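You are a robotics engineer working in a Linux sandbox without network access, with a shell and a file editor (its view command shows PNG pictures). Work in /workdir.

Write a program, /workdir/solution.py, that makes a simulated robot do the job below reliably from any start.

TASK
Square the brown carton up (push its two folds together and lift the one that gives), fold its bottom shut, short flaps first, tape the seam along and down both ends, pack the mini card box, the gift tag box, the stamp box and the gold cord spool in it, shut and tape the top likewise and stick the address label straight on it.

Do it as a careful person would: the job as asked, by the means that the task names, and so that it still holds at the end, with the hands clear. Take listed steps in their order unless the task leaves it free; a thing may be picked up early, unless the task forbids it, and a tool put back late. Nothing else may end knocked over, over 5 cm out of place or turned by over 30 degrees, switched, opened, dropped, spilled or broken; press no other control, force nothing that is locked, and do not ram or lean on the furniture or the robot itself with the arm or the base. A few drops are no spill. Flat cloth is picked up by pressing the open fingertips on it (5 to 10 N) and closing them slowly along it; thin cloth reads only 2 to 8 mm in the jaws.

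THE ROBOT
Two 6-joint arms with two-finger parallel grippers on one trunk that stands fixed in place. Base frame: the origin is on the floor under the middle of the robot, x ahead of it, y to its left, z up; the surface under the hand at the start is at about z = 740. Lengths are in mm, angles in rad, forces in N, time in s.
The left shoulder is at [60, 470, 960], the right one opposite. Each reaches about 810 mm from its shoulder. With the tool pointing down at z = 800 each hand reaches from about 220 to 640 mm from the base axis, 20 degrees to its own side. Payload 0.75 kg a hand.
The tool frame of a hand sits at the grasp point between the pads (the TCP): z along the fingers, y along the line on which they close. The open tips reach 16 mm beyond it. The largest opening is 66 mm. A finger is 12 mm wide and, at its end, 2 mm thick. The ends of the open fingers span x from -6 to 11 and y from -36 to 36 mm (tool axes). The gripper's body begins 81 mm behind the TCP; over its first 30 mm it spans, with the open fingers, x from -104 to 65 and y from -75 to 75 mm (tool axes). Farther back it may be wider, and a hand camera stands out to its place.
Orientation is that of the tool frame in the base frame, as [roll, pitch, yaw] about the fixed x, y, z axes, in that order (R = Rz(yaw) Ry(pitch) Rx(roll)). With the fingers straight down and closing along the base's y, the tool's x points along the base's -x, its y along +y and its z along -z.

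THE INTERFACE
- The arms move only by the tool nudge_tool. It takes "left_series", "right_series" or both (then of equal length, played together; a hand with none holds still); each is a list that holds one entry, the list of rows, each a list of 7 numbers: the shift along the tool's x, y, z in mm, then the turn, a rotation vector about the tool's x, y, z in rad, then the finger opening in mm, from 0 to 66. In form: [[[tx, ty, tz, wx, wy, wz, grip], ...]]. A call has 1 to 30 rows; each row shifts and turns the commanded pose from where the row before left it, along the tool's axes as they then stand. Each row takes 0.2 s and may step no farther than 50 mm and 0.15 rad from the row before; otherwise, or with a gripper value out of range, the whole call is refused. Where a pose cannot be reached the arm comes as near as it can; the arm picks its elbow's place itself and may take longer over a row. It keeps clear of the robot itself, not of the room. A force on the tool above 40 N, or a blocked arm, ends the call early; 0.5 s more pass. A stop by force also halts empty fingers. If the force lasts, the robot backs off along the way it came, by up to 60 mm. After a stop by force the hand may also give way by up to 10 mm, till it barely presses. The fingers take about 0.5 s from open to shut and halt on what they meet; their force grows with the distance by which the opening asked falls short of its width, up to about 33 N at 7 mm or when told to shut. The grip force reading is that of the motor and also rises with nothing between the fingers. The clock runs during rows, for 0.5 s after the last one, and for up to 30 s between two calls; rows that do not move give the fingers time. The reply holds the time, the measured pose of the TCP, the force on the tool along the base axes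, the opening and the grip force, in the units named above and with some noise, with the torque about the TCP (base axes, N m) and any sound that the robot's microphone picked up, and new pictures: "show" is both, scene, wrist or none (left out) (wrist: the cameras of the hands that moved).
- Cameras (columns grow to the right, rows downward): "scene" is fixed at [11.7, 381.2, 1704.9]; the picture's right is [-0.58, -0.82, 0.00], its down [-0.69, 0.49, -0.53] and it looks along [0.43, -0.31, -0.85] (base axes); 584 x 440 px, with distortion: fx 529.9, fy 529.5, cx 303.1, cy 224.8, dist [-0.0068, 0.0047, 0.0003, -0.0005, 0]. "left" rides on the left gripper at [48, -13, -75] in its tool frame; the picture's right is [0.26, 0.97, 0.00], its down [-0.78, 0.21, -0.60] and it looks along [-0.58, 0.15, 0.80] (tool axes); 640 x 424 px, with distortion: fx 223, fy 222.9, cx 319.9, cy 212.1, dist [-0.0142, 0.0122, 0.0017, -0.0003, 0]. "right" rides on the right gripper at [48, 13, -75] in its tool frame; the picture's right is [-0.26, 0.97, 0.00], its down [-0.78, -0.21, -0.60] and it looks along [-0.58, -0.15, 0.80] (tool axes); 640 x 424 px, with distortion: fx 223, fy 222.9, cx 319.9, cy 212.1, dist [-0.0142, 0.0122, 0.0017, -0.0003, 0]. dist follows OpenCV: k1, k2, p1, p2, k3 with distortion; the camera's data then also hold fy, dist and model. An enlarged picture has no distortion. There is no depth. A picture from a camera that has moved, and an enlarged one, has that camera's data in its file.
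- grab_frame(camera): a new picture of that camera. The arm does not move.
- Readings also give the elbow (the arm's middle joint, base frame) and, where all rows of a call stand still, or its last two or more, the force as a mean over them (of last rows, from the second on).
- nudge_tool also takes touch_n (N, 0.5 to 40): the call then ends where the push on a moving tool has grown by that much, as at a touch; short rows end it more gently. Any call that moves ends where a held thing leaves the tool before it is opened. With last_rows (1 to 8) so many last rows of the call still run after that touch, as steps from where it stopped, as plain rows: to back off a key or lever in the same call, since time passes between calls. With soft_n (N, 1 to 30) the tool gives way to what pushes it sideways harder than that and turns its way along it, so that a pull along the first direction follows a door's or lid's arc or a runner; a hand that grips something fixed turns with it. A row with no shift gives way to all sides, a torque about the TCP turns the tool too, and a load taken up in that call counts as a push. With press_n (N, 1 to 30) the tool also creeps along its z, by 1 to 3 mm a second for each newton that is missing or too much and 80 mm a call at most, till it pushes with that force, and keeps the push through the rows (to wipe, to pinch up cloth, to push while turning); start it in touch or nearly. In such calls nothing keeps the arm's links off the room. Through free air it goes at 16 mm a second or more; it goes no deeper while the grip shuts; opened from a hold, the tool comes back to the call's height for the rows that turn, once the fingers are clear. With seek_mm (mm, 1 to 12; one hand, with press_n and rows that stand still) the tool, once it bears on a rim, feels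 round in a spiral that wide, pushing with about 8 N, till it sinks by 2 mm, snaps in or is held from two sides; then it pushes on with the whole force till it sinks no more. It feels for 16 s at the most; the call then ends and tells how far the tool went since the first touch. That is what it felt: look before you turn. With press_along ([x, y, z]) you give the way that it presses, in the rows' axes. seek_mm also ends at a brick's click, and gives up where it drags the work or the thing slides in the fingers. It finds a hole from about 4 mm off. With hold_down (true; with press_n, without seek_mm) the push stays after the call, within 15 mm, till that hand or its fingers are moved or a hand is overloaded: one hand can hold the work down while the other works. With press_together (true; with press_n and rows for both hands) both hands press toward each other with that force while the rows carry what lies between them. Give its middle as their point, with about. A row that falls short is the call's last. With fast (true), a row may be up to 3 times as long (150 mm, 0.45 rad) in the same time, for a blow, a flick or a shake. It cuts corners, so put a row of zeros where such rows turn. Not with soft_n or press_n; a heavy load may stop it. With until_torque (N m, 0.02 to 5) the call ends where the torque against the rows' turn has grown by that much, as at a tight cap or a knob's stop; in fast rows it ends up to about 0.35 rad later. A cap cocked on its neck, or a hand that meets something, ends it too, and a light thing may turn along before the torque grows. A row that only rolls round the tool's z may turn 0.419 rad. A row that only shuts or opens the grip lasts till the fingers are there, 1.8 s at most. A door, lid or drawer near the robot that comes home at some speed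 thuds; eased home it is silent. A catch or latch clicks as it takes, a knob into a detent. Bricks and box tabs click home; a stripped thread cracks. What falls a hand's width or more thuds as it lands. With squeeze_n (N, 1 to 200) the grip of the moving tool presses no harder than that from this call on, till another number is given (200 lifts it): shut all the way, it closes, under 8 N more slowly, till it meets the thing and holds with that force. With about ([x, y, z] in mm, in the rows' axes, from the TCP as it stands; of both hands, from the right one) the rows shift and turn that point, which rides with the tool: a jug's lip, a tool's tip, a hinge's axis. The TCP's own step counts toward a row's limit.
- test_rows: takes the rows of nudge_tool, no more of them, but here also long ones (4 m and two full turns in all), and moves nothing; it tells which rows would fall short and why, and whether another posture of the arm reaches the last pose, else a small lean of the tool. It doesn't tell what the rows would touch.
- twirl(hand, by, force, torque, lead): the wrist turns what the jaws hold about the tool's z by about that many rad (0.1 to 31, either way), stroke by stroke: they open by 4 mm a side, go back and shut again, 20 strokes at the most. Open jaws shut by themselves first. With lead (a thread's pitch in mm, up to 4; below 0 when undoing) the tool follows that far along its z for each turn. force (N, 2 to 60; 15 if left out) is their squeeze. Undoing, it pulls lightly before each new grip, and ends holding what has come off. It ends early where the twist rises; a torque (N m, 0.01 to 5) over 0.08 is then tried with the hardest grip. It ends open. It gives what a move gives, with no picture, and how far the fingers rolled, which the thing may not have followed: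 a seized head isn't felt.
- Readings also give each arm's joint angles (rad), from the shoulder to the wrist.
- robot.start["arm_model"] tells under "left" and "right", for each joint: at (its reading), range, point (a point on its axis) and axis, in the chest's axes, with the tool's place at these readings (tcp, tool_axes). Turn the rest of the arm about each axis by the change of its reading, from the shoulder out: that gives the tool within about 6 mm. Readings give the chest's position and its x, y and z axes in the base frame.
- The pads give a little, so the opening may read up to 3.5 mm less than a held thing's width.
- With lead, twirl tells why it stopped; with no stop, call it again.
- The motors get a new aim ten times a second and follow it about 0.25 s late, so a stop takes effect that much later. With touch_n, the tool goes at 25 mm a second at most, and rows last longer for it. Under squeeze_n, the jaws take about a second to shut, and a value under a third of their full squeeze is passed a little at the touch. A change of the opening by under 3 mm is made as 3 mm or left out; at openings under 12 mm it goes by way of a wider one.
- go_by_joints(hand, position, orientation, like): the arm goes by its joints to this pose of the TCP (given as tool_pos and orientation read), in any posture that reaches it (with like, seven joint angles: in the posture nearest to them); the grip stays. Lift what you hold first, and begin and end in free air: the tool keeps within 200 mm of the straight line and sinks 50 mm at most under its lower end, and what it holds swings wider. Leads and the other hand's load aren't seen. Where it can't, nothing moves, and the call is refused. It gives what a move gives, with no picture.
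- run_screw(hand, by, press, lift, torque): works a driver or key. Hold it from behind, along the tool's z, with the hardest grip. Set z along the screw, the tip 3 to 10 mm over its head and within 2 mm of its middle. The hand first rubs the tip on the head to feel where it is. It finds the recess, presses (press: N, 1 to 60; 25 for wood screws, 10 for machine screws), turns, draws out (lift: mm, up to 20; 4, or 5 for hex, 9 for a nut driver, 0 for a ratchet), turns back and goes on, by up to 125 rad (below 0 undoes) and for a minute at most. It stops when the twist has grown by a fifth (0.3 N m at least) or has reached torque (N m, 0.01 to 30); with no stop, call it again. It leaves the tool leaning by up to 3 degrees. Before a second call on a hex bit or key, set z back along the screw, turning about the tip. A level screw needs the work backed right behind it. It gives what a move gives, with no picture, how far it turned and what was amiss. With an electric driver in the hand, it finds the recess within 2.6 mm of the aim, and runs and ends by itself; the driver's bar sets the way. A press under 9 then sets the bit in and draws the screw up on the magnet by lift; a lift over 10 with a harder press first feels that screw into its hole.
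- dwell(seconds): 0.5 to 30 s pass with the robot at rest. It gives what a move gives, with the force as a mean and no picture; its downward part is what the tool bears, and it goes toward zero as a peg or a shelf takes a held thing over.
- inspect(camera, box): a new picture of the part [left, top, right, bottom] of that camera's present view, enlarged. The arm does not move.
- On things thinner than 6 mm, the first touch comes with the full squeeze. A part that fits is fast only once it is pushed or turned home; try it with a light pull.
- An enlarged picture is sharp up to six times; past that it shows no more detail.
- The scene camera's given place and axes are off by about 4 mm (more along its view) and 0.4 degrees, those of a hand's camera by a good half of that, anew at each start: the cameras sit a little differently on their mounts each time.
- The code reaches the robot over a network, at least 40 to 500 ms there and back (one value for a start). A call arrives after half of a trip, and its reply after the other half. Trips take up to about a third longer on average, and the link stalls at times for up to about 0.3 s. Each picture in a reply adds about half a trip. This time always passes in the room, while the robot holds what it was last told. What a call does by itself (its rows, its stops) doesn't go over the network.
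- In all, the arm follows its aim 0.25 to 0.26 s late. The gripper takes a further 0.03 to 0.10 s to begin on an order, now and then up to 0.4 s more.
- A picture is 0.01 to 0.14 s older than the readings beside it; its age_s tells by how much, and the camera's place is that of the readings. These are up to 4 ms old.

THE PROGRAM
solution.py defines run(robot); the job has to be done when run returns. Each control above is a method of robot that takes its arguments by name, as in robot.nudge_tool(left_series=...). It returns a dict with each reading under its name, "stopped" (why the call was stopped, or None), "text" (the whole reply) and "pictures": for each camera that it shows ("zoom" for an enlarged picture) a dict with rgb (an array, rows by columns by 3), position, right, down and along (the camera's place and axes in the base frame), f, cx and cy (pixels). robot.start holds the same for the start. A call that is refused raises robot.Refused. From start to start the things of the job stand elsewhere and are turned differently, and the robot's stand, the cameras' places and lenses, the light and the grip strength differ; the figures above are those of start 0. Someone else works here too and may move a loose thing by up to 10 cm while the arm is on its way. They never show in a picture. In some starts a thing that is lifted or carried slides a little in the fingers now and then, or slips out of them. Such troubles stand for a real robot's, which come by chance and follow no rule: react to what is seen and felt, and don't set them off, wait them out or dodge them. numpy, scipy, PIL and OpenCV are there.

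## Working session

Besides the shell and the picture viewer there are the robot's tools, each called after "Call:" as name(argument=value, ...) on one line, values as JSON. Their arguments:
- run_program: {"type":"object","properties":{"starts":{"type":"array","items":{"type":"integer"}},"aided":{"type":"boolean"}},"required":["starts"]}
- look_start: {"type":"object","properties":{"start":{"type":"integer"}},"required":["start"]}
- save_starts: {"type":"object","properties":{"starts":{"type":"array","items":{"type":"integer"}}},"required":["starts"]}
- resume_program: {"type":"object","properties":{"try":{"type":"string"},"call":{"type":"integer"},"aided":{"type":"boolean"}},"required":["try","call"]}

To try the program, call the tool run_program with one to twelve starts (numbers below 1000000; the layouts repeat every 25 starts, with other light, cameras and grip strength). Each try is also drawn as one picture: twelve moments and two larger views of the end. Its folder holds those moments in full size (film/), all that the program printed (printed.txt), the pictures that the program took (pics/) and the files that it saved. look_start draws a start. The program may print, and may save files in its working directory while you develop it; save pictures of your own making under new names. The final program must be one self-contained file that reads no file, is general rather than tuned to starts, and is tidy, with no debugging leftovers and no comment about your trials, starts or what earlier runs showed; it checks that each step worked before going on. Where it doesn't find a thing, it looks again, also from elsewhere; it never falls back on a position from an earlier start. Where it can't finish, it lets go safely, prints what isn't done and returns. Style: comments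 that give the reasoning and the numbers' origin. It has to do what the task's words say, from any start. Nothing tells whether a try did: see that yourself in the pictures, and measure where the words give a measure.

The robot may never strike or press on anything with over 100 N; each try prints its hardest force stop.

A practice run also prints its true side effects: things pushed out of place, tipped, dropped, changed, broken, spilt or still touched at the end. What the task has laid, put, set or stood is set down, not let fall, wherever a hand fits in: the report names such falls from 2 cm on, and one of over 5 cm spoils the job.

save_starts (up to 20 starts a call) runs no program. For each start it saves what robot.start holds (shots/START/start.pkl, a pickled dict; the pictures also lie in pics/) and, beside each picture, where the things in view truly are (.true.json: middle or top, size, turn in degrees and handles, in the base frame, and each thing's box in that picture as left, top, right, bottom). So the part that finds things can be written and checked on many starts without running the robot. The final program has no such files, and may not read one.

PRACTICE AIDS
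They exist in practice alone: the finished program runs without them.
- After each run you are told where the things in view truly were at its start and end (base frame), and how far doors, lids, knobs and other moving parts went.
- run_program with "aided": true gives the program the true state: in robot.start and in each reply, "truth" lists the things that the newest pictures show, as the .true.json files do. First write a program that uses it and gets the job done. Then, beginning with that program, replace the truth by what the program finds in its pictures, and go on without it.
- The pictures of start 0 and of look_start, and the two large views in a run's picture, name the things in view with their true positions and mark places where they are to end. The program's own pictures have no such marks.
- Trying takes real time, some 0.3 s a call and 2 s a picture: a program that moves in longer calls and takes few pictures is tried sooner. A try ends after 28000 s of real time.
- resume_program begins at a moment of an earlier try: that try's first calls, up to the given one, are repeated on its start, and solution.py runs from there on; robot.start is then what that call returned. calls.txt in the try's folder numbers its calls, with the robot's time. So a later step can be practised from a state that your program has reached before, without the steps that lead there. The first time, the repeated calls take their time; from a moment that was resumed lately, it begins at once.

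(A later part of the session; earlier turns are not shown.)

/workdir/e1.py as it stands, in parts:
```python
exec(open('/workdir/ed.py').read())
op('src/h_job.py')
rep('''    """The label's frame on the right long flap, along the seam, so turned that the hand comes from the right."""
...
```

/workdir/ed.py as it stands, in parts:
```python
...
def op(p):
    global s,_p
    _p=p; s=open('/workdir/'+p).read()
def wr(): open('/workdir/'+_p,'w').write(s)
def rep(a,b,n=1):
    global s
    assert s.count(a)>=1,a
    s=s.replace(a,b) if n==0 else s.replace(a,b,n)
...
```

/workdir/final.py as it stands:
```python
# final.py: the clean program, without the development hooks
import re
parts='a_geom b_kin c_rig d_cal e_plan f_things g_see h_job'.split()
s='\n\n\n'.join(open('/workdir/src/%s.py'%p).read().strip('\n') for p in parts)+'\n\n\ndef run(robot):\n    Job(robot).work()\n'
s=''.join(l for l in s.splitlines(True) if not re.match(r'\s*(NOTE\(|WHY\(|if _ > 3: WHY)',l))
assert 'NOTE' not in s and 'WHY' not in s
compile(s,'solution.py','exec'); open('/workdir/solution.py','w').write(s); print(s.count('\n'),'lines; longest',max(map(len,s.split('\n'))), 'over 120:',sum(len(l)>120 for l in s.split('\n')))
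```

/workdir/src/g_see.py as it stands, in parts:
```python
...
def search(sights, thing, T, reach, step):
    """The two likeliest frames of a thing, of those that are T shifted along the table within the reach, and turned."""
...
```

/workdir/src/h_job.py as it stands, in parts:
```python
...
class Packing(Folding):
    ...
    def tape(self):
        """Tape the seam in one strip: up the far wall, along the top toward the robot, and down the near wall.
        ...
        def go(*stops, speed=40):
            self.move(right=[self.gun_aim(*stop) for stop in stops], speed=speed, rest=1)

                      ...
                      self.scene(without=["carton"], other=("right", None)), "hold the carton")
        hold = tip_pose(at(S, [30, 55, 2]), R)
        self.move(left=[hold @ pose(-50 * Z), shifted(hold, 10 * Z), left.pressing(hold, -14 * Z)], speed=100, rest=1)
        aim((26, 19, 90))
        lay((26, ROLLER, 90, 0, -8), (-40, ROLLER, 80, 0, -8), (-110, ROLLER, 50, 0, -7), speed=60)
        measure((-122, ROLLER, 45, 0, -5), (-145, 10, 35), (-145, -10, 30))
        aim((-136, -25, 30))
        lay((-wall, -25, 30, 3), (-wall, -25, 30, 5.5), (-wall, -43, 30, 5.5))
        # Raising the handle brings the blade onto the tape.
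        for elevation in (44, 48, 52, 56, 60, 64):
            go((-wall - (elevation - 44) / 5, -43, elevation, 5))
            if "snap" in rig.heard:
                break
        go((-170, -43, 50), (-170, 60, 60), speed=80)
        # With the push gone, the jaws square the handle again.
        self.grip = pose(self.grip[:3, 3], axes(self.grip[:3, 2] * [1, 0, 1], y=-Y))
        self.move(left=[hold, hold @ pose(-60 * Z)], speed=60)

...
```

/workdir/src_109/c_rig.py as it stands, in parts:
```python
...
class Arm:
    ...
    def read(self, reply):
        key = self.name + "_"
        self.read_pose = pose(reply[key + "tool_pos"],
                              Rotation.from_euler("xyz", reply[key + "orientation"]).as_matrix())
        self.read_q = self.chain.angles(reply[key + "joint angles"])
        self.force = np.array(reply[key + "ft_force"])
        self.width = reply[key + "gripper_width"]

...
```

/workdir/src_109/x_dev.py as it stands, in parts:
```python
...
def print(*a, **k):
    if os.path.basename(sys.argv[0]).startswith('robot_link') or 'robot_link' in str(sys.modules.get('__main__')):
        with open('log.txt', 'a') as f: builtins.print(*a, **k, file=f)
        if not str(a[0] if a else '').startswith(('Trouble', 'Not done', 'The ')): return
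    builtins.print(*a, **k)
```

```bash
cd /workdir && cat > r4.py <<'E'
import glob,re
for f in sorted(glob.glob('runs/10[1-9]_*/log.txt')):
    L=open(f).read().split('\n')
    for i,l in enumerate(L):
        if 'tails' in l:
            j=i
            while j>0 and 'lay (-110' not in L[j]: j-=1
            out=[]
            for m in L[j+1:i]:
                if 'heard' in m: out.append('['+m.split('call ')[1].replace('] heard:','')+']')
                elif 'lay (' in m: out.append('L')
                elif m.startswith('roller'): out.append(re.search(r'err (\[.*?\])',m).group(1))
            print(f.split('/')[1][9:],' '.join(out),'->',l.split()[-1])
E
python3 r4.py | cut -c1-170
```

```text
215 L [304 rip] L [305 rip] L [307 snap] -> 58
215 L [644 rip] L [645 rip] L [646 snap, rip] [647 snap] -> 90
216 [308 rip] L L L [311 rip] [313 snap] -> 54
216 [645 rip] L L L [648 rip] [650 snap] -> 78
217 [307 rip] L L L [310 rip, rip] [312 rip, snap] -> 54
217 L [655 rip] L L [657 rip] [659 snap] -> 90
218 [307 rip] L L L [310 rip] [312 snap] -> 54
218 [650 rip] L L L [653 rip] [655 snap] -> 90
219 [308 rip] L L L [313 rip] [314 snap] -> 58
219 [659 rip] L L L [662 rip] [663 rip] [664 snap] -> 90
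222 L [306 rip] L L [310 snap] -> 38
222 [669 rip] L L L [672 rip, rip] [674 rip, snap] -> 90
223 L [308 rip] L L [310 rip] [312 snap] -> 54
223 [649 rip] L L [651 rip] L [654 snap] -> 90
225 L [313 rip] L [314 rip] L [317 snap] -> 54
225 L [661 rip] L [662 rip] L [665 snap] -> 90
226 [310 rip] L L L [313 rip] [315 snap] -> 58
226 [643 rip] L L L [646 rip] [648 snap] -> 90
228 L [303 rip] L [304 rip] L [307 snap] -> 58
228 L [650 rip] L [651 rip] L [653 snap] -> 70
229 L [309 rip] L L [311 rip] [313 snap] -> 62
229 [661 rip] L L [663 rip] L [664 snap, rip] [665 snap] -> 90
231 [309 rip] L L [311 rip] L [314 snap] -> 58
231 L [652 rip] L [653 rip] L [654 snap, rip] [655 snap] -> 90
234 L [304 rip] L [305 rip] L [307 snap] -> 54
234 L [820 rip] L [821 rip] L [822 snap, rip] [823 snap] -> 90
235 [305 rip] L L L [308 rip] [310 rip, snap, rip, snap] -> 54
235 [652 rip] L L L [655 rip] [657 snap] -> 78
238 L [305 rip] L [306 rip] L [308 snap] -> 58
238 L [648 rip] L [649 rip] L [650 snap, rip] [651 snap] -> 90
239 L [303 rip] L L [305 rip] [308 rip, snap] -> 58
239 [677 rip] L L L [680 rip] [682 snap] -> 90
234 L [769 rip] L [770 rip] L [771 snap, rip] [772 snap] -> 90
250 [304 rip] L L [306 rip] L [308 snap] -> 54
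250 L [651 rip] L [652 rip] L [655 snap] -> 90
251 [302 rip] L L L [307 rip, snap] -> 54
251 [640 rip] L L L [643 rip] [645 snap] -> 90
252 [302 rip] L L L [305 rip] [307 snap] -> 54
252 [642 rip] L [643 rip] L L [647 snap] -> 90
253 L [304 rip] L L [308 snap] -> 38
253 [642 rip] L L L [645 rip] [647 snap] -> 54
254 L [307 rip] L L [309 rip] [311 snap] -> 62
254 [649 rip] L L [651 rip] L [654 snap] -> 90
255 [303 rip] L L L [306 rip] [308 snap] -> 50
255 [636 rip] L L L [639 rip] [641 snap] -> 90
256 [309 rip] L L L [313 rip] [314 rip] [315 snap] -> 58
256 [652 rip] L L L [655 rip] [657 snap] -> 90
257 L [314 rip] L [315 rip] L [317 snap] -> 58
257 L [680 rip] L [681 rip] L [682 snap, rip, snap, rip] [683 snap] -> 78
258 L [308 rip] L L [310 rip] [312 snap] -> 54
258 [642 rip] L L [644 rip] L [646 snap] -> 90
259 L [306 rip] L [307 rip] L [308 rip] [310 rip, snap] -> 54
259 [792 rip] L L L [795 rip] [796 snap] -> 90
260 [293 rip] L L L [296 rip] [298 snap] -> 58
260 [663 rip] L L L [666 rip] [668 snap] -> 78
261 [307 rip] L L [309 rip] L [313 snap] -> 34
261 [655 rip] L L L [658 rip] [660 snap] -> 54
```

```bash
cd /workdir && python3 - <<'E'
exec(open('/workdir/ed.py').read())
op('src/h_job.py')
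rep('''        # Raising the handle brings the blade onto the tape.
        for elevation in (44, 48, 52, 56, 60, 64):
            go((-wall - (elevation - 44) / 5, -43, elevation, 5))
            if "snap" in rig.heard:
                break
        go((-170, -43, 50), (-170, 60, 60), speed=80)
''','''        # Raising the handle brings the blade onto the tape. A rip is heard for each 25 mm laid, and this end needs two.
        depth = -43
        for elevation in (44, 45, 48, 52, 56, 60, 64):
            go((-wall - (elevation - 44) / 5, depth, elevation, 5))
            if "snap" in rig.heard:
                break
            if rig.heard.count("rip") < 2:
                depth = -51
        go((-170, depth, 50), (-170, 60, 60), speed=80)
''')
wr()
E
python3 final.py
python3 - <<'E'
import ast
s=open('/workdir/solution.py').read(); t=ast.parse(s)
defs=set(); used=set()
for n in ast.walk(t):
    if isinstance(n,(ast.FunctionDef,ast.ClassDef)): defs.add(n.name)
    elif isinstance(n,ast.Name): (used if isinstance(n.ctx,ast.Load) else defs).add(n.id)
    elif isinstance(n,ast.Attribute): (used if isinstance(n.ctx,ast.Load) else defs).add(n.attr)
    elif isinstance(n,ast.alias): defs.add((n.asname or n.name).split('.')[0])
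    elif isinstance(n,ast.arg): defs.add(n.arg)
print('unused',sorted(defs-used))
import builtins
names={n.id for n in ast.walk(t) if isinstance(n,ast.Name) and isinstance(n.ctx,ast.Load)}
print('undefined',sorted(names-defs-set(dir(builtins))))
E
grep -n "open(\|truth\|pickle\|traceback\|start [0-9]\|run [0-9]" solution.py; head -40 solution.py
```

```text
2801 lines; longest 120 over 120: 0
unused ['_', '__init__', 'run']
undefined ['refusal', 'trouble']
"""Erect a carton, tape its bottom, pack four goods in it, shut and tape its top, and label it.

The arms are soft and their readings are off by degrees, so they are first calibrated against the cameras. From then
on a model of the carton, fitted to the edges in the pictures, tells after each step what it needs next:

    square up - stand up - flare the long flaps - crease the short, then the long flaps - tape -
    roll over - stand up - flare - pack - crease - tape - label

Every grip and push is chosen from many candidates, as the one that keeps the arms clear of their stops, of each other
and of the things around.

Lengths are in mm, forces in N, speeds in mm/s, and angles in rad unless they are said to be in degrees. The things'
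sizes are measured in enlarged pictures, and forces by how far the joints yield. Clearances allow for the 3 to 5 mm by
which a calibrated hand still misses. Fixed places on the table are never where a thing is taken to be: they are the
middle of a search, or where the arms have the most room to work on the carton.
"""
import copy
from collections import Counter, namedtuple
from itertools import product

import cv2
import numpy as np
from scipy.optimize import least_squares
from scipy.spatial.distance import cdist
from scipy.spatial.transform import Rotation

# ---------------------------------------------------------------------------
# Geometry. A pose is a 4 x 4 matrix, in the base frame unless said otherwise.
# ---------------------------------------------------------------------------
X, Y, Z = np.eye(3)
HERE = np.eye(4)
DEG = np.pi / 180
HANDS = ("left", "right")
CAMERAS = HANDS + ("scene",)


class Trouble(Exception):
    """A step that could not be done."""
```

Call:
run_program(starts=[262,263,264,265,266,267,268,269,270,271,272,273])

```text
start 262: the program ran to its end; ended at 1358 s after 725 calls; force stops 0; side effects: none; picture: runs/110_start262/film.png
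truly, at the start (base frame, mm): brown carton middle [423.0, 40.0, 742.0], turned -105.0 degrees; mini card box middle [572.0, 298.0, 761.0], turned -81.0 degrees; brown carton inside top [380.0, 51.0, 823.0], turned -105.0 degrees; gift tag box middle [483.0, 282.0, 758.0], turned -86.0 degrees; stamp box middle [390.0, 319.0, 759.0], turned -79.0 degrees; gold cord spool middle [402.0, 224.0, 761.0], turned 97.0 degrees; address label middle [377.0, -493.0, 815.0], turned -98.0 degrees; brown carton back bottom flap middle [293.0, -91.0, 751.0], turned to 0.0 degrees (shut 90.0, open 0.0); brown carton back wall middle [381.0, -115.0, 751.0], turned to 178.0 degrees (shut 90.0, open 0.0); brown carton back top flap middle [469.0, -138.0, 751.0], turned to 0.0 degrees (shut 90.0, open 0.0); brown carton front bottom flap middle [335.0, 64.0, 742.0], turned to 0.0 degrees (shut 90.0, open 0.0); brown carton left bottom flap middle [346.0, 92.0, 748.0], turned to 0.0 degrees (shut 90.0, open 0.0); brown carton left wall middle [431.0, 69.0, 748.0], turned to 2.0 degrees (shut 90.0, open 0.0); brown carton front top flap middle [511.0, 16.0, 742.0], turned to 0.0 degrees (shut 90.0, open 0.0); goods tray middle [483.0, 287.0, 745.0], turned -83.0 degrees; brown carton left top flap middle [515.0, 46.0, 748.0], turned to 0.0 degrees (shut 90.0, open 0.0)
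truly, at the end (base frame, mm): brown carton middle [462.0, 53.0, 792.0], turned -37.0 degrees; address label middle [390.0, -46.0, 845.0], turned 54.0 degrees; brown carton left top flap middle [360.0, 29.0, 839.0], turned to 90.0 degrees (shut 90.0, open 0.0); brown carton back top flap middle [394.0, -50.0, 843.0], turned to 90.2 degrees (shut 90.0, open 0.0); brown carton front top flap middle [438.0, 20.0, 843.0], turned to 90.2 degrees (shut 90.0, open 0.0); brown carton right top flap middle [472.0, -58.0, 837.0], turned to 93.0 degrees (shut 90.0, open 0.0); brown carton back wall middle [370.0, -82.0, 792.0], turned to 92.4 degrees (shut 90.0, open 0.0); brown carton left wall middle [326.0, 52.0, 792.0], turned to 87.6 degrees (shut 90.0, open 0.0); brown carton right wall middle [506.0, -81.0, 792.0], turned to 87.6 degrees (shut 90.0, open 0.0); red tape gun middle [456.0, -348.0, 769.0], turned -6.0 degrees; goods tray middle [483.0, 287.0, 745.0], turned -83.0 degrees; label feeder middle [403.0, -497.0, 777.0], turned -98.0 degrees
truly, parts that move: brown carton back bottom flap turns from 90 (shut) to 0 (open) degrees: 0 at the start, -42.8 to 90.4 on the way, 90 at the end; brown carton back wall turns from 90 (shut) to 0 (open) degrees: 178 at the start, 45 to 178 on the way, 92.4 at the end; brown carton back top flap turns from 90 (shut) to 0 (open) degrees: 0 at the start, -47.7 to 90.4 on the way, 90.2 at the end; brown carton front bottom flap turns from 90 (shut) to 0 (open) degrees: 0 at the start, -49.3 to 90.3 on the way, 90 at the end; brown carton left bottom flap turns from 90 (shut) to 0 (open) degrees: 0 at the start, 0 to 151.4 on the way, 89.7 at the end; brown carton left wall turns from 90 (shut) to 0 (open) degrees: 2 at the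 start, 2 to 135 on the way, 87.6 at the end; brown carton front top flap turns from 90 (shut) to 0 (open) degrees: 0 at the start, -40.6 to 90.4 on the way, 90.2 at the end; brown carton left top flap turns from 90 (shut) to 0 (open) degrees: 0 at the start, 0 to 109.6 on the way, 90 at the end
The carton is packed, taped and labelled; the label is 0.4 degrees off the seam.

start 263: the program ran to its end; ended at 1382 s after 725 calls; force stops 0; side effects: none; picture: runs/110_start263/film.png
truly, at the start (base frame, mm): brown carton middle [424.0, 158.0, 742.0], turned -76.0 degrees; mini card box middle [540.0, 424.0, 761.0], turned -100.0 degrees; brown carton inside top [380.0, 147.0, 823.0], turned -76.0 degrees; gift tag box middle [451.0, 439.0, 758.0], turned -105.0 degrees; stamp box middle [376.0, 505.0, 759.0], turned -98.0 degrees; gold cord spool middle [355.0, 412.0, 761.0], turned 78.0 degrees; address label middle [403.0, -336.0, 815.0], turned -91.0 degrees; brown carton back bottom flap middle [374.0, -19.0, 751.0], turned to 0.0 degrees (shut 90.0, open 0.0); brown carton front bottom flap middle [335.0, 136.0, 742.0], turned to 0.0 degrees (shut 90.0, open 0.0); brown carton left bottom flap middle [331.0, 166.0, 748.0], turned to 0.0 degrees (shut 90.0, open 0.0); brown carton back wall middle [463.0, 3.0, 751.0], turned to 178.0 degrees (shut 90.0, open 0.0); brown carton left wall middle [416.0, 188.0, 748.0], turned to 2.0 degrees (shut 90.0, open 0.0); red tape gun middle [464.0, -173.0, 769.0], turned -5.0 degrees; brown carton back top flap middle [551.0, 26.0, 751.0], turned to 0.0 degrees (shut 90.0, open 0.0); brown carton front top flap middle [512.0, 181.0, 742.0], turned to 0.0 degrees (shut 90.0, open 0.0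); brown carton left top flap middle [501.0, 209.0, 748.0], turned to 0.0 degrees (shut 90.0, open 0.0)
truly, at the end (base frame, mm): brown carton middle [464.0, 110.0, 792.0], turned -37.0 degrees; address label middle [392.0, 12.0, 845.0], turned 54.0 degrees; brown carton left top flap middle [362.0, 87.0, 839.0], turned to 89.9 degrees (shut 90.0, open 0.0); brown carton back top flap middle [395.0, 8.0, 843.0], turned to 90.2 degrees (shut 90.0, open 0.0); brown carton front top flap middle [440.0, 78.0, 843.0], turned to 90.2 degrees (shut 90.0, open 0.0); brown carton left wall middle [328.0, 110.0, 792.0], turned to 87.6 degrees (shut 90.0, open 0.0); brown carton right top flap middle [473.0, -1.0, 837.0], turned to 92.7 degrees (shut 90.0, open 0.0); brown carton back wall middle [371.0, -24.0, 792.0], turned to 92.4 degrees (shut 90.0, open 0.0); red tape gun middle [471.0, -173.0, 769.0], turned -7.0 degrees; brown carton right wall middle [507.0, -24.0, 792.0], turned to 87.6 degrees (shut 90.0, open 0.0); label feeder middle [429.0, -337.0, 777.0], turned -91.0 degrees; goods tray middle [452.0, 444.0, 745.0], turned -102.0 degrees
truly, parts that move: brown carton back bottom flap turns from 90 (shut) to 0 (open) degrees: 0 at the start, -41.3 to 90.3 on the way, 90 at the end; brown carton front bottom flap turns from 90 (shut) to 0 (open) degrees: 0 at the start, -49 to 90.3 on the way, 90 at the end; brown carton left bottom flap turns from 90 (shut) to 0 (open) degrees: 0 at the start, 0 to 152.1 on the way, 89.7 at the end; brown carton back wall turns from 90 (shut) to 0 (open) degrees: 178 at the start, 45 to 178 on the way, 92.4 at the end; brown carton left wall turns from 90 (shut) to 0 (open) degrees: 2 at the start, 2 to 135 on the way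, 87.6 at the end; brown carton back top flap turns from 90 (shut) to 0 (open) degrees: 0 at the start, -47.9 to 90.4 on the way, 90.2 at the end; brown carton front top flap turns from 90 (shut) to 0 (open) degrees: 0 at the start, -48 to 90.4 on the way, 90.2 at the end; brown carton left top flap turns from 90 (shut) to 0 (open) degrees: 0 at the start, 0 to 109.8 on the way, 89.9 at the end
The carton is packed, taped and labelled; the label is 1.3 degrees off the seam.

start 264: the program ran to its end; ended at 1614 s after 775 calls; force stops 1, the hardest at 40 N; side effects: none; picture: runs/110_start264/film.png
truly, at the start (base frame, mm): brown carton middle [469.0, -40.0, 742.0], turned -74.0 degrees; mini card box middle [567.0, 236.0, 761.0], turned -94.0 degrees; brown carton inside top [426.0, -53.0, 823.0], turned -74.0 degrees; gift tag box middle [477.0, 240.0, 758.0], turned -99.0 degrees; stamp box middle [394.0, 296.0, 759.0], turned -92.0 degrees; gold cord spool middle [384.0, 202.0, 761.0], turned 84.0 degrees; address label middle [371.0, -535.0, 815.0], turned -91.0 degrees; brown carton front bottom flap middle [381.0, -66.0, 742.0], turned to 0.0 degrees (shut 90.0, open 0.0); brown carton back bottom flap middle [426.0, -220.0, 751.0], turned to 0.0 degrees (shut 90.0, open 0.0); brown carton left bottom flap middle [376.0, -36.0, 748.0], turned to 0.0 degrees (shut 90.0, open 0.0); brown carton right bottom flap middle [438.0, -247.0, 745.0], turned to -0.0 degrees (shut 90.0, open 0.0); goods tray middle [477.0, 245.0, 745.0], turned -96.0 degrees; brown carton left wall middle [460.0, -12.0, 748.0], turned to 2.0 degrees (shut 90.0, open 0.0); brown carton back wall middle [514.0, -194.0, 751.0], turned to 178.0 degrees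 (shut 90.0, open 0.0); brown carton left top flap middle [544.0, 13.0, 748.0], turned to 0.0 degrees (shut 90.0, open 0.0); brown carton front top flap middle [556.0, -15.0, 742.0], turned to 0.0 degrees (shut 90.0, open 0.0)
truly, at the end (base frame, mm): brown carton middle [470.0, 63.0, 792.0], turned -34.0 degrees; address label middle [405.0, -39.0, 845.0], turned -124.0 degrees; brown carton left top flap middle [369.0, 34.0, 839.0], turned to 89.9 degrees (shut 90.0, open 0.0); brown carton back top flap middle [407.0, -43.0, 843.0], turned to 90.2 degrees (shut 90.0, open 0.0); brown carton front top flap middle [447.0, 29.0, 843.0], turned to 90.2 degrees (shut 90.0, open 0.0); brown carton left wall middle [334.0, 55.0, 792.0], turned to 87.6 degrees (shut 90.0, open 0.0); brown carton back wall middle [384.0, -77.0, 792.0], turned to 92.4 degrees (shut 90.0, open 0.0); brown carton right top flap middle [485.0, -48.0, 836.0], turned to 93.8 degrees (shut 90.0, open 0.0); brown carton right wall middle [520.0, -69.0, 792.0], turned to 87.6 degrees (shut 90.0, open 0.0); goods tray middle [477.0, 245.0, 745.0], turned -96.0 degrees; red tape gun middle [491.0, -383.0, 769.0], turned -2.0 degrees; label feeder middle [397.0, -536.0, 777.0], turned -91.0 degrees
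truly, parts that move: brown carton front bottom flap turns from 90 (shut) to 0 (open) degrees: 0 at the start, -48.6 to 90.4 on the way, 90 at the end; brown carton back bottom flap turns from 90 (shut) to 0 (open) degrees: 0 at the start, -40.5 to 90.4 on the way, 90 at the end; brown carton left bottom flap turns from 90 (shut) to 0 (open) degrees: 0 at the start, 0 to 152.2 on the way, 89.7 at the end; brown carton right bottom flap turns from 90 (shut) to 0 (open) degrees: -0 at the start, -0.1 to 154 on the way, 89.7 at the end; brown carton left wall turns from 90 (shut) to 0 (open) degrees: 2 at the start, 2 to 135 on the way, 87.6 at the end; brown carton back wall turns from 90 (shut) to 0 (open) degrees: 178 at the start, 45 to 178 on the way, 92.4 at the end; brown carton left top flap turns from 90 (shut) to 0 (open) degrees: 0 at the start, 0 to 109.5 on the way, 89.9 at the end; brown carton front top flap turns from 90 (shut) to 0 (open) degrees: 0 at the start, -39.8 to 90.4 on the way, 90.2 at the end
Trouble: the gold cord spool is not in the hand.
A move ended early: stopped in row 23 (right hand): the force on the tool passed its limit at 40 N (the readings are from after the stop); the commanded pose is now the measured one.
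Trouble: a move did not run through.
The carton is packed, taped and labelled; the label is 0.4 degrees off the seam.

start 265: the program ran to its end; ended at 1351 s after 718 calls; force stops 0; side effects: none; picture: runs/110_start265/film.png
truly, at the start (base frame, mm): brown carton middle [449.0, 155.0, 742.0], turned -87.0 degrees; mini card box middle [537.0, 424.0, 761.0], turned -113.0 degrees; brown carton inside top [405.0, 153.0, 823.0], turned -87.0 degrees; gift tag box middle [454.0, 458.0, 758.0], turned -118.0 degrees; stamp box middle [395.0, 539.0, 759.0], turned -111.0 degrees; gold cord spool middle [354.0, 454.0, 761.0], turned 65.0 degrees; address label middle [366.0, -361.0, 815.0], turned -110.0 degrees; brown carton back bottom flap middle [365.0, -9.0, 751.0], turned to 0.0 degrees (shut 90.0, open 0.0); brown carton front bottom flap middle [358.0, 151.0, 742.0], turned to 0.0 degrees (shut 90.0, open 0.0); goods tray middle [456.0, 463.0, 745.0], turned -115.0 degrees; brown carton back wall middle [457.0, -4.0, 751.0], turned to 178.0 degrees (shut 90.0, open 0.0); brown carton left bottom flap middle [360.0, 181.0, 748.0], turned to 0.0 degrees (shut 90.0, open 0.0); brown carton left wall middle [448.0, 185.0, 748.0], turned to 2.0 degrees (shut 90.0, open 0.0); red tape gun middle [434.0, -192.0, 769.0], turned 7.0 degrees; brown carton back top flap middle [548.0, 0.0, 751.0], turned to 0.0 degrees (shut 90.0, open 0.0); brown carton front top flap middle [540.0, 160.0, 742.0], turned to 0.0 degrees (shut 90.0, open 0.0)
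truly, at the end (base frame, mm): brown carton middle [471.0, 94.0, 792.0], turned -37.0 degrees; address label middle [401.0, -5.0, 845.0], turned 53.0 degrees; brown carton left top flap middle [369.0, 71.0, 839.0], turned to 89.9 degrees (shut 90.0, open 0.0); brown carton back top flap middle [402.0, -8.0, 843.0], turned to 90.2 degrees (shut 90.0, open 0.0); brown carton front top flap middle [447.0, 62.0, 843.0], turned to 90.2 degrees (shut 90.0, open 0.0); brown carton right top flap middle [480.0, -17.0, 839.0], turned to 90.0 degrees (shut 90.0, open 0.0); brown carton left wall middle [335.0, 94.0, 792.0], turned to 87.6 degrees (shut 90.0, open 0.0); brown carton back wall middle [378.0, -40.0, 792.0], turned to 92.4 degrees (shut 90.0, open 0.0); red tape gun middle [446.0, -197.0, 769.0], turned 6.0 degrees; brown carton right wall middle [514.0, -40.0, 792.0], turned to 87.6 degrees (shut 90.0, open 0.0); label feeder middle [391.0, -370.0, 777.0], turned -110.0 degrees; brown carton left bottom flap middle [369.0, 71.0, 745.0], turned to 89.7 degrees (shut 90.0, open 0.0); goods tray middle [456.0, 463.0, 745.0], turned -115.0 degrees
truly, parts that move: brown carton back bottom flap turns from 90 (shut) to 0 (open) degrees: 0 at the start, -39.1 to 90.4 on the way, 90 at the end; brown carton front bottom flap turns from 90 (shut) to 0 (open) degrees: 0 at the start, -48.8 to 90.3 on the way, 90 at the end; brown carton back wall turns from 90 (shut) to 0 (open) degrees: 178 at the start, 45 to 178 on the way, 92.4 at the end; brown carton left bottom flap turns from 90 (shut) to 0 (open) degrees: 0 at the start, 0 to 151.8 on the way, 89.7 at the end; brown carton left wall turns from 90 (shut) to 0 (open) degrees: 2 at the start, 2 to 135 on the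 way, 87.6 at the end; brown carton back top flap turns from 90 (shut) to 0 (open) degrees: 0 at the start, -48.3 to 90.3 on the way, 90.2 at the end; brown carton front top flap turns from 90 (shut) to 0 (open) degrees: 0 at the start, -39.2 to 90.3 on the way, 90.2 at the end; brown carton left top flap turns from 90 (shut) to 0 (open) degrees: 0 at the start, 0 to 109.7 on the way, 89.9 at the end
The carton is packed, taped and labelled; the label is 0.3 degrees off the seam.

start 266: the program ran to its end; ended at 1306 s after 718 calls; force stops 0; side effects: none; picture: runs/110_start266/film.png
truly, at the start (base frame, mm): mini card box middle [600.0, 287.0, 761.0], turned -95.0 degrees; brown carton inside top [415.0, 60.0, 823.0], turned -104.0 degrees; gift tag box middle [510.0, 293.0, 758.0], turned -100.0 degrees; stamp box middle [429.0, 351.0, 759.0], turned -93.0 degrees; gold cord spool middle [417.0, 257.0, 761.0], turned 83.0 degrees; address label middle [431.0, -538.0, 815.0], turned -77.0 degrees; brown carton back bottom flap middle [332.0, -84.0, 751.0], turned to 0.0 degrees (shut 90.0, open 0.0); brown carton right bottom flap middle [328.0, -114.0, 745.0], turned to -0.0 degrees (shut 90.0, open 0.0); brown carton back wall middle [420.0, -106.0, 751.0], turned to 178.0 degrees (shut 90.0, open 0.0); brown carton right wall middle [413.0, -135.0, 745.0], turned to 2.0 degrees (shut 90.0, open 0.0); brown carton left bottom flap middle [381.0, 100.0, 748.0], turned to 0.0 degrees (shut 90.0, open 0.0); brown carton front bottom flap middle [370.0, 71.0, 742.0], turned to 0.0 degrees (shut 90.0, open 0.0); goods tray middle [511.0, 298.0, 745.0], turned -97.0 degrees; brown carton left wall middle [466.0, 79.0, 748.0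], turned to 2.0 degrees (shut 90.0, open 0.0); brown carton back top flap middle [509.0, -127.0, 751.0], turned to 0.0 degrees (shut 90.0, open 0.0); brown carton right top flap middle [498.0, -156.0, 745.0], turned to -0.0 degrees (shut 90.0, open 0.0)
truly, at the end (base frame, mm): brown carton middle [471.0, 57.0, 792.0], turned -36.0 degrees; address label middle [404.0, -43.0, 845.0], turned -127.0 degrees; brown carton left top flap middle [369.0, 33.0, 839.0], turned to 89.9 degrees (shut 90.0, open 0.0); brown carton back top flap middle [404.0, -45.0, 843.0], turned to 90.2 degrees (shut 90.0, open 0.0); brown carton front top flap middle [447.0, 25.0, 843.0], turned to 90.2 degrees (shut 90.0, open 0.0); brown carton right top flap middle [482.0, -54.0, 839.0], turned to 90.1 degrees (shut 90.0, open 0.0); brown carton left wall middle [335.0, 56.0, 792.0], turned to 87.6 degrees (shut 90.0, open 0.0); brown carton back wall middle [379.0, -78.0, 792.0], turned to 92.4 degrees (shut 90.0, open 0.0); brown carton right wall middle [515.0, -77.0, 792.0], turned to 87.6 degrees (shut 90.0, open 0.0); goods tray middle [511.0, 298.0, 745.0], turned -97.0 degrees; red tape gun middle [538.0, -340.0, 769.0], turned -3.0 degrees
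truly, parts that move: brown carton back bottom flap turns from 90 (shut) to 0 (open) degrees: 0 at the start, -41.5 to 90.3 on the way, 90 at the end; brown carton right bottom flap turns from 90 (shut) to 0 (open) degrees: -0 at the start, -0.1 to 153.7 on the way, 89.7 at the end; brown carton back wall turns from 90 (shut) to 0 (open) degrees: 178 at the start, 45 to 178 on the way, 92.4 at the end; brown carton right wall turns from 90 (shut) to 0 (open) degrees: 2 at the start, 2 to 135 on the way, 87.6 at the end; brown carton left bottom flap turns from 90 (shut) to 0 (open) degrees: 0 at the start, 0 to 151.7 on the way, 89.7 at the end; brown carton front bottom flap turns from 90 (shut) to 0 (open) degrees: 0 at the start, -49.2 to 90.3 on the way, 90 at the end; brown carton left wall turns from 90 (shut) to 0 (open) degrees: 2 at the start, 2 to 135 on the way, 87.6 at the end; brown carton back top flap turns from 90 (shut) to 0 (open) degrees: 0 at the start, -48.3 to 90.3 on the way, 90.2 at the end
The carton is packed, taped and labelled; the label is 0.2 degrees off the seam.

start 267: the program ran to its end; ended at 1361 s after 744 calls; force stops 0; side effects: none; picture: runs/110_start267/film.png
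truly, at the start (base frame, mm): brown carton middle [487.0, 180.0, 742.0], turned -89.0 degrees; mini card box middle [614.0, 421.0, 761.0], turned -105.0 degrees; brown carton inside top [442.0, 179.0, 823.0], turned -89.0 degrees; gift tag box middle [526.0, 443.0, 758.0], turned -110.0 degrees; stamp box middle [456.0, 514.0, 759.0], turned -103.0 degrees; gold cord spool middle [429.0, 424.0, 761.0], turned 73.0 degrees; address label middle [428.0, -383.0, 815.0], turned -57.0 degrees; brown carton back bottom flap middle [399.0, 18.0, 751.0], turned to 0.0 degrees (shut 90.0, open 0.0); goods tray middle [528.0, 448.0, 745.0], turned -107.0 degrees; brown carton left bottom flap middle [399.0, 208.0, 748.0], turned to 0.0 degrees (shut 90.0, open 0.0); brown carton back wall middle [490.0, 20.0, 751.0], turned to 178.0 degrees (shut 90.0, open 0.0); brown carton front bottom flap middle [395.0, 178.0, 742.0], turned to 0.0 degrees (shut 90.0, open 0.0); brown carton left wall middle [486.0, 210.0, 748.0], turned to 2.0 degrees (shut 90.0, open 0.0); brown carton left top flap middle [574.0, 212.0, 748.0], turned to 0.0 degrees (shut 90.0, open 0.0); red tape gun middle [489.0, -197.0, 769.0], turned -1.0 degrees; brown carton back top flap middle [582.0, 22.0, 751.0], turned to 0.0 degrees (shut 90.0, open 0.0)
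truly, at the end (base frame, mm): brown carton middle [470.0, 87.0, 792.0], turned -36.0 degrees; address label middle [403.0, -15.0, 845.0], turned -126.0 degrees; brown carton left top flap middle [368.0, 62.0, 839.0], turned to 89.9 degrees (shut 90.0, open 0.0); brown carton back top flap middle [403.0, -16.0, 843.0], turned to 90.2 degrees (shut 90.0, open 0.0); brown carton front top flap middle [446.0, 54.0, 843.0], turned to 90.2 degrees (shut 90.0, open 0.0); brown carton right top flap middle [481.0, -24.0, 839.0], turned to 90.0 degrees (shut 90.0, open 0.0); brown carton back wall middle [379.0, -49.0, 792.0], turned to 92.4 degrees (shut 90.0, open 0.0); brown carton left wall middle [334.0, 85.0, 792.0], turned to 87.6 degrees (shut 90.0, open 0.0); brown carton right wall middle [515.0, -47.0, 792.0], turned to 87.6 degrees (shut 90.0, open 0.0); red tape gun middle [502.0, -199.0, 769.0], turned 2.0 degrees; label feeder middle [449.0, -369.0, 777.0], turned -57.0 degrees; goods tray middle [528.0, 448.0, 745.0], turned -107.0 degrees
truly, parts that move: brown carton back bottom flap turns from 90 (shut) to 0 (open) degrees: 0 at the start, -42.4 to 90.4 on the way, 90 at the end; brown carton left bottom flap turns from 90 (shut) to 0 (open) degrees: 0 at the start, 0 to 151.6 on the way, 89.7 at the end; brown carton back wall turns from 90 (shut) to 0 (open) degrees: 178 at the start, 45 to 178 on the way, 92.4 at the end; brown carton front bottom flap turns from 90 (shut) to 0 (open) degrees: 0 at the start, -49.2 to 90.5 on the way, 90 at the end; brown carton left wall turns from 90 (shut) to 0 (open) degrees: 2 at the start, 2 to 135 on the way, 87.6 at the end; brown carton left top flap turns from 90 (shut) to 0 (open) degrees: 0 at the start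, 0 to 109.8 on the way, 89.9 at the end; brown carton back top flap turns from 90 (shut) to 0 (open) degrees: 0 at the start, -48.4 to 90.3 on the way, 90.2 at the end; brown carton front top flap turns from 90 (shut) to 0 (open) degrees: 0 at the start, -42 to 90.3 on the way, 90.2 at the end
A move ended early: stopped in row 4 (left hand): the held thing left the tool; the commanded pose is now the measured one.
Trouble: a move did not run through.
The carton is packed, taped and labelled; the label is 0.3 degrees off the seam.

start 268: the program ran to its end; ended at 1459 s after 758 calls; force stops 1, the hardest at 40 N; side effects: none; picture: runs/110_start268/film.png
truly, at the start (base frame, mm): brown carton middle [448.0, 137.0, 742.0], turned -86.0 degrees; mini card box middle [540.0, 370.0, 761.0], turned -104.0 degrees; brown carton inside top [403.0, 134.0, 823.0], turned -86.0 degrees; gift tag box middle [452.0, 391.0, 758.0], turned -109.0 degrees; stamp box middle [381.0, 461.0, 759.0], turned -102.0 degrees; gold cord spool middle [354.0, 370.0, 761.0], turned 74.0 degrees; address label middle [376.0, -417.0, 815.0], turned -117.0 degrees; goods tray middle [453.0, 395.0, 745.0], turned -106.0 degrees; brown carton left bottom flap middle [358.0, 161.0, 748.0], turned to 0.0 degrees (shut 90.0, open 0.0); brown carton back bottom flap middle [368.0, -29.0, 751.0], turned to 0.0 degrees (shut 90.0, open 0.0); brown carton left wall middle [445.0, 167.0, 748.0], turned to 2.0 degrees (shut 90.0, open 0.0); brown carton front bottom flap middle [356.0, 131.0, 742.0], turned to 0.0 degrees (shut 90.0, open 0.0); brown carton right bottom flap middle [374.0, -58.0, 745.0], turned to -0.0 degrees (shut 90.0, open 0.0); brown carton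 back wall middle [459.0, -22.0, 751.0], turned to 178.0 degrees (shut 90.0, open 0.0); brown carton right wall middle [461.0, -52.0, 745.0], turned to 2.0 degrees (shut 90.0, open 0.0); brown carton left top flap middle [533.0, 174.0, 748.0], turned to 0.0 degrees (shut 90.0, open 0.0)
truly, at the end (base frame, mm): brown carton middle [467.0, 55.0, 792.0], turned -37.0 degrees; address label middle [397.0, -44.0, 845.0], turned 53.0 degrees; brown carton left top flap middle [365.0, 31.0, 839.0], turned to 90.0 degrees (shut 90.0, open 0.0); brown carton back top flap middle [399.0, -47.0, 843.0], turned to 90.3 degrees (shut 90.0, open 0.0); brown carton front top flap middle [443.0, 23.0, 843.0], turned to 90.2 degrees (shut 90.0, open 0.0); brown carton left wall middle [331.0, 54.0, 792.0], turned to 87.6 degrees (shut 90.0, open 0.0); brown carton right top flap middle [478.0, -56.0, 837.0], turned to 93.2 degrees (shut 90.0, open 0.0); brown carton back wall middle [375.0, -80.0, 792.0], turned to 92.4 degrees (shut 90.0, open 0.0); red tape gun middle [472.0, -226.0, 769.0], turned 0.0 degrees; brown carton right wall middle [511.0, -79.0, 792.0], turned to 87.6 degrees (shut 90.0, open 0.0); label feeder middle [399.0, -429.0, 777.0], turned -117.0 degrees; goods tray middle [458.0, 395.0, 745.0], turned -106.0 degrees
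truly, parts that move: brown carton left bottom flap turns from 90 (shut) to 0 (open) degrees: 0 at the start, 0 to 151.7 on the way, 89.7 at the end; brown carton back bottom flap turns from 90 (shut) to 0 (open) degrees: 0 at the start, -38.8 to 90.4 on the way, 90 at the end; brown carton left wall turns from 90 (shut) to 0 (open) degrees: 2 at the start, 2 to 135 on the way, 87.6 at the end; brown carton front bottom flap turns from 90 (shut) to 0 (open) degrees: 0 at the start, -49.1 to 90.3 on the way, 90 at the end; brown carton right bottom flap turns from 90 (shut) to 0 (open) degrees: -0 at the start, -0.1 to 153.9 on the way, 89.7 at the end; brown carton back wall turns from 90 (shut) to 0 (open) degrees: 178 at the start, 45 to 178 on the way, 92.4 at the end; brown carton right wall turns from 90 (shut) to 0 (open) degrees: 2 at the start, 2 to 135 on the way, 87.6 at the end; brown carton left top flap turns from 90 (shut) to 0 (open) degrees: 0 at the start, 0 to 109.7 on the way, 90 at the end
A move ended early: stopped in row 2 (left hand): the force on the tool passed its limit at 40 N (the readings are from after the stop); the commanded pose is now the measured one.
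Trouble: the gift tag box is not in the hand.
Trouble: the gift tag box has moved.
The carton is packed, taped and labelled; the label is 0.1 degrees off the seam.

start 269: the program ran to its end; ended at 1393 s after 725 calls; force stops 0; side effects: none; picture: runs/110_start269/film.png
truly, at the start (base frame, mm): brown carton middle [466.0, 109.0, 742.0], turned -95.0 degrees; mini card box middle [595.0, 383.0, 761.0], turned -100.0 degrees; brown carton inside top [422.0, 113.0, 823.0], turned -95.0 degrees; gift tag box middle [506.0, 397.0, 758.0], turned -105.0 degrees; stamp box middle [430.0, 462.0, 759.0], turned -98.0 degrees; gold cord spool middle [410.0, 370.0, 761.0], turned 78.0 degrees; address label middle [435.0, -397.0, 815.0], turned -89.0 degrees; brown carton back bottom flap middle [361.0, -42.0, 751.0], turned to 0.0 degrees (shut 90.0, open 0.0); brown carton back wall middle [452.0, -50.0, 751.0], turned to 178.0 degrees (shut 90.0, open 0.0); brown carton front bottom flap middle [375.0, 117.0, 742.0], turned to 0.0 degrees (shut 90.0, open 0.0); goods tray middle [507.0, 402.0, 745.0], turned -102.0 degrees; brown carton left bottom flap middle [382.0, 147.0, 748.0], turned to 0.0 degrees (shut 90.0, open 0.0); brown carton left wall middle [469.0, 139.0, 748.0], turned to 2.0 degrees (shut 90.0, open 0.0); brown carton back top flap middle [543.0, -58.0, 751.0], turned to 0.0 degrees (shut 90.0, open 0.0); red tape gun middle [478.0, -239.0, 769.0], turned 3.0 degrees; brown carton left top flap middle [556.0, 132.0, 748.0], turned to 0.0 degrees (shut 90.0, open 0.0)
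truly, at the end (base frame, mm): brown carton middle [473.0, 58.0, 792.0], turned -36.0 degrees; address label middle [404.0, -42.0, 845.0], turned 54.0 degrees; brown carton left top flap middle [371.0, 33.0, 839.0], turned to 89.9 degrees (shut 90.0, open 0.0); brown carton back top flap middle [407.0, -45.0, 843.0], turned to 90.2 degrees (shut 90.0, open 0.0); brown carton front top flap middle [449.0, 25.0, 843.0], turned to 90.2 degrees (shut 90.0, open 0.0); brown carton right top flap middle [485.0, -53.0, 839.0], turned to 90.2 degrees (shut 90.0, open 0.0); brown carton back wall middle [383.0, -78.0, 792.0], turned to 92.4 degrees (shut 90.0, open 0.0); brown carton left wall middle [337.0, 55.0, 792.0], turned to 87.6 degrees (shut 90.0, open 0.0); red tape gun middle [485.0, -239.0, 769.0], turned 7.0 degrees; brown carton right wall middle [519.0, -76.0, 792.0], turned to 87.6 degrees (shut 90.0, open 0.0); label feeder middle [461.0, -397.0, 777.0], turned -89.0 degrees; goods tray middle [507.0, 402.0, 745.0], turned -102.0 degrees
truly, parts that move: brown carton back bottom flap turns from 90 (shut) to 0 (open) degrees: 0 at the start, -43.8 to 90.4 on the way, 90 at the end; brown carton back wall turns from 90 (shut) to 0 (open) degrees: 178 at the start, 45 to 178 on the way, 92.4 at the end; brown carton front bottom flap turns from 90 (shut) to 0 (open) degrees: 0 at the start, -48.6 to 90.3 on the way, 90 at the end; brown carton left bottom flap turns from 90 (shut) to 0 (open) degrees: 0 at the start, 0 to 151.5 on the way, 89.7 at the end; brown carton left wall turns from 90 (shut) to 0 (open) degrees: 2 at the start, 2 to 135 on the way, 87.6 at the end; brown carton back top flap turns from 90 (shut) to 0 (open) degrees: 0 at the start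, -47.3 to 90.3 on the way, 90.2 at the end; brown carton left top flap turns from 90 (shut) to 0 (open) degrees: 0 at the start, 0 to 109.6 on the way, 89.9 at the end; brown carton front top flap turns from 90 (shut) to 0 (open) degrees: 0 at the start, -42.1 to 90.3 on the way, 90.2 at the end
The carton is packed, taped and labelled; the label is 0.1 degrees off the seam.

start 270: the program ran to its end; ended at 1336 s after 736 calls; force stops 0; side effects: none; picture: runs/110_start270/film.png
truly, at the start (base frame, mm): brown carton middle [432.0, 30.0, 742.0], turned -90.0 degrees; mini card box middle [505.0, 285.0, 761.0], turned -86.0 degrees; brown carton inside top [387.0, 30.0, 823.0], turned -90.0 degrees; gift tag box middle [416.0, 277.0, 758.0], turned -91.0 degrees; stamp box middle [326.0, 322.0, 759.0], turned -84.0 degrees; gold cord spool middle [329.0, 227.0, 761.0], turned 92.0 degrees; address label middle [346.0, -517.0, 815.0], turned -98.0 degrees; goods tray middle [415.0, 282.0, 745.0], turned -88.0 degrees; brown carton left bottom flap middle [345.0, 60.0, 748.0], turned to 0.0 degrees (shut 90.0, open 0.0); brown carton left wall middle [432.0, 60.0, 748.0], turned to 2.0 degrees (shut 90.0, open 0.0); brown carton front bottom flap middle [341.0, 30.0, 742.0], turned to 0.0 degrees (shut 90.0, open 0.0); brown carton left top flap middle [520.0, 59.0, 748.0], turned to 0.0 degrees (shut 90.0, open 0.0); brown carton back bottom flap middle [340.0, -129.0, 751.0], turned to 0.0 degrees (shut 90.0, open 0.0); brown carton front top flap middle [523.0, 29.0, 742.0], turned to 0.0 degrees (shut 90.0, open 0.0); brown carton right bottom flap middle [343.0, -160.0, 745.0], turned to -0.0 degrees (shut 90.0, open 0.0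); brown carton back wall middle [431.0, -130.0, 751.0], turned to 178.0 degrees (shut 90.0, open 0.0)
truly, at the end (base frame, mm): brown carton middle [470.0, 59.0, 792.0], turned -36.0 degrees; address label middle [403.0, -40.0, 845.0], turned 54.0 degrees; brown carton left top flap middle [368.0, 34.0, 839.0], turned to 90.0 degrees (shut 90.0, open 0.0); brown carton back top flap middle [403.0, -44.0, 843.0], turned to 90.2 degrees (shut 90.0, open 0.0); brown carton front top flap middle [446.0, 26.0, 843.0], turned to 90.2 degrees (shut 90.0, open 0.0); brown carton left wall middle [334.0, 56.0, 792.0], turned to 87.6 degrees (shut 90.0, open 0.0); brown carton back wall middle [379.0, -77.0, 792.0], turned to 92.4 degrees (shut 90.0, open 0.0); brown carton right top flap middle [481.0, -52.0, 837.0], turned to 93.1 degrees (shut 90.0, open 0.0); red tape gun middle [432.0, -313.0, 769.0], turned -12.0 degrees; goods tray middle [415.0, 282.0, 745.0], turned -88.0 degrees; brown carton right wall middle [515.0, -75.0, 792.0], turned to 87.6 degrees (shut 90.0, open 0.0); label feeder middle [371.0, -521.0, 777.0], turned -98.0 degrees
truly, parts that move: brown carton left bottom flap turns from 90 (shut) to 0 (open) degrees: 0 at the start, 0 to 151.6 on the way, 89.7 at the end; brown carton left wall turns from 90 (shut) to 0 (open) degrees: 2 at the start, 2 to 135 on the way, 87.6 at the end; brown carton front bottom flap turns from 90 (shut) to 0 (open) degrees: 0 at the start, -49.3 to 90.4 on the way, 90 at the end; brown carton left top flap turns from 90 (shut) to 0 (open) degrees: 0 at the start, 0 to 109.7 on the way, 90 at the end; brown carton back bottom flap turns from 90 (shut) to 0 (open) degrees: 0 at the start, -40 to 90.4 on the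 way, 90 at the end; brown carton front top flap turns from 90 (shut) to 0 (open) degrees: 0 at the start, -42.3 to 90.4 on the way, 90.2 at the end; brown carton right bottom flap turns from 90 (shut) to 0 (open) degrees: -0 at the start, -0.1 to 154.2 on the way, 89.7 at the end; brown carton back wall turns from 90 (shut) to 0 (open) degrees: 178 at the start, 45 to 178 on the way, 92.4 at the end
Trouble: the gold cord spool is not in the hand.
The carton is packed, taped and labelled; the label is 0.0 degrees off the seam.

start 271: the program ran to its end; ended at 1266 s after 699 calls; force stops 0; side effects: none; picture: runs/110_start271/film.png
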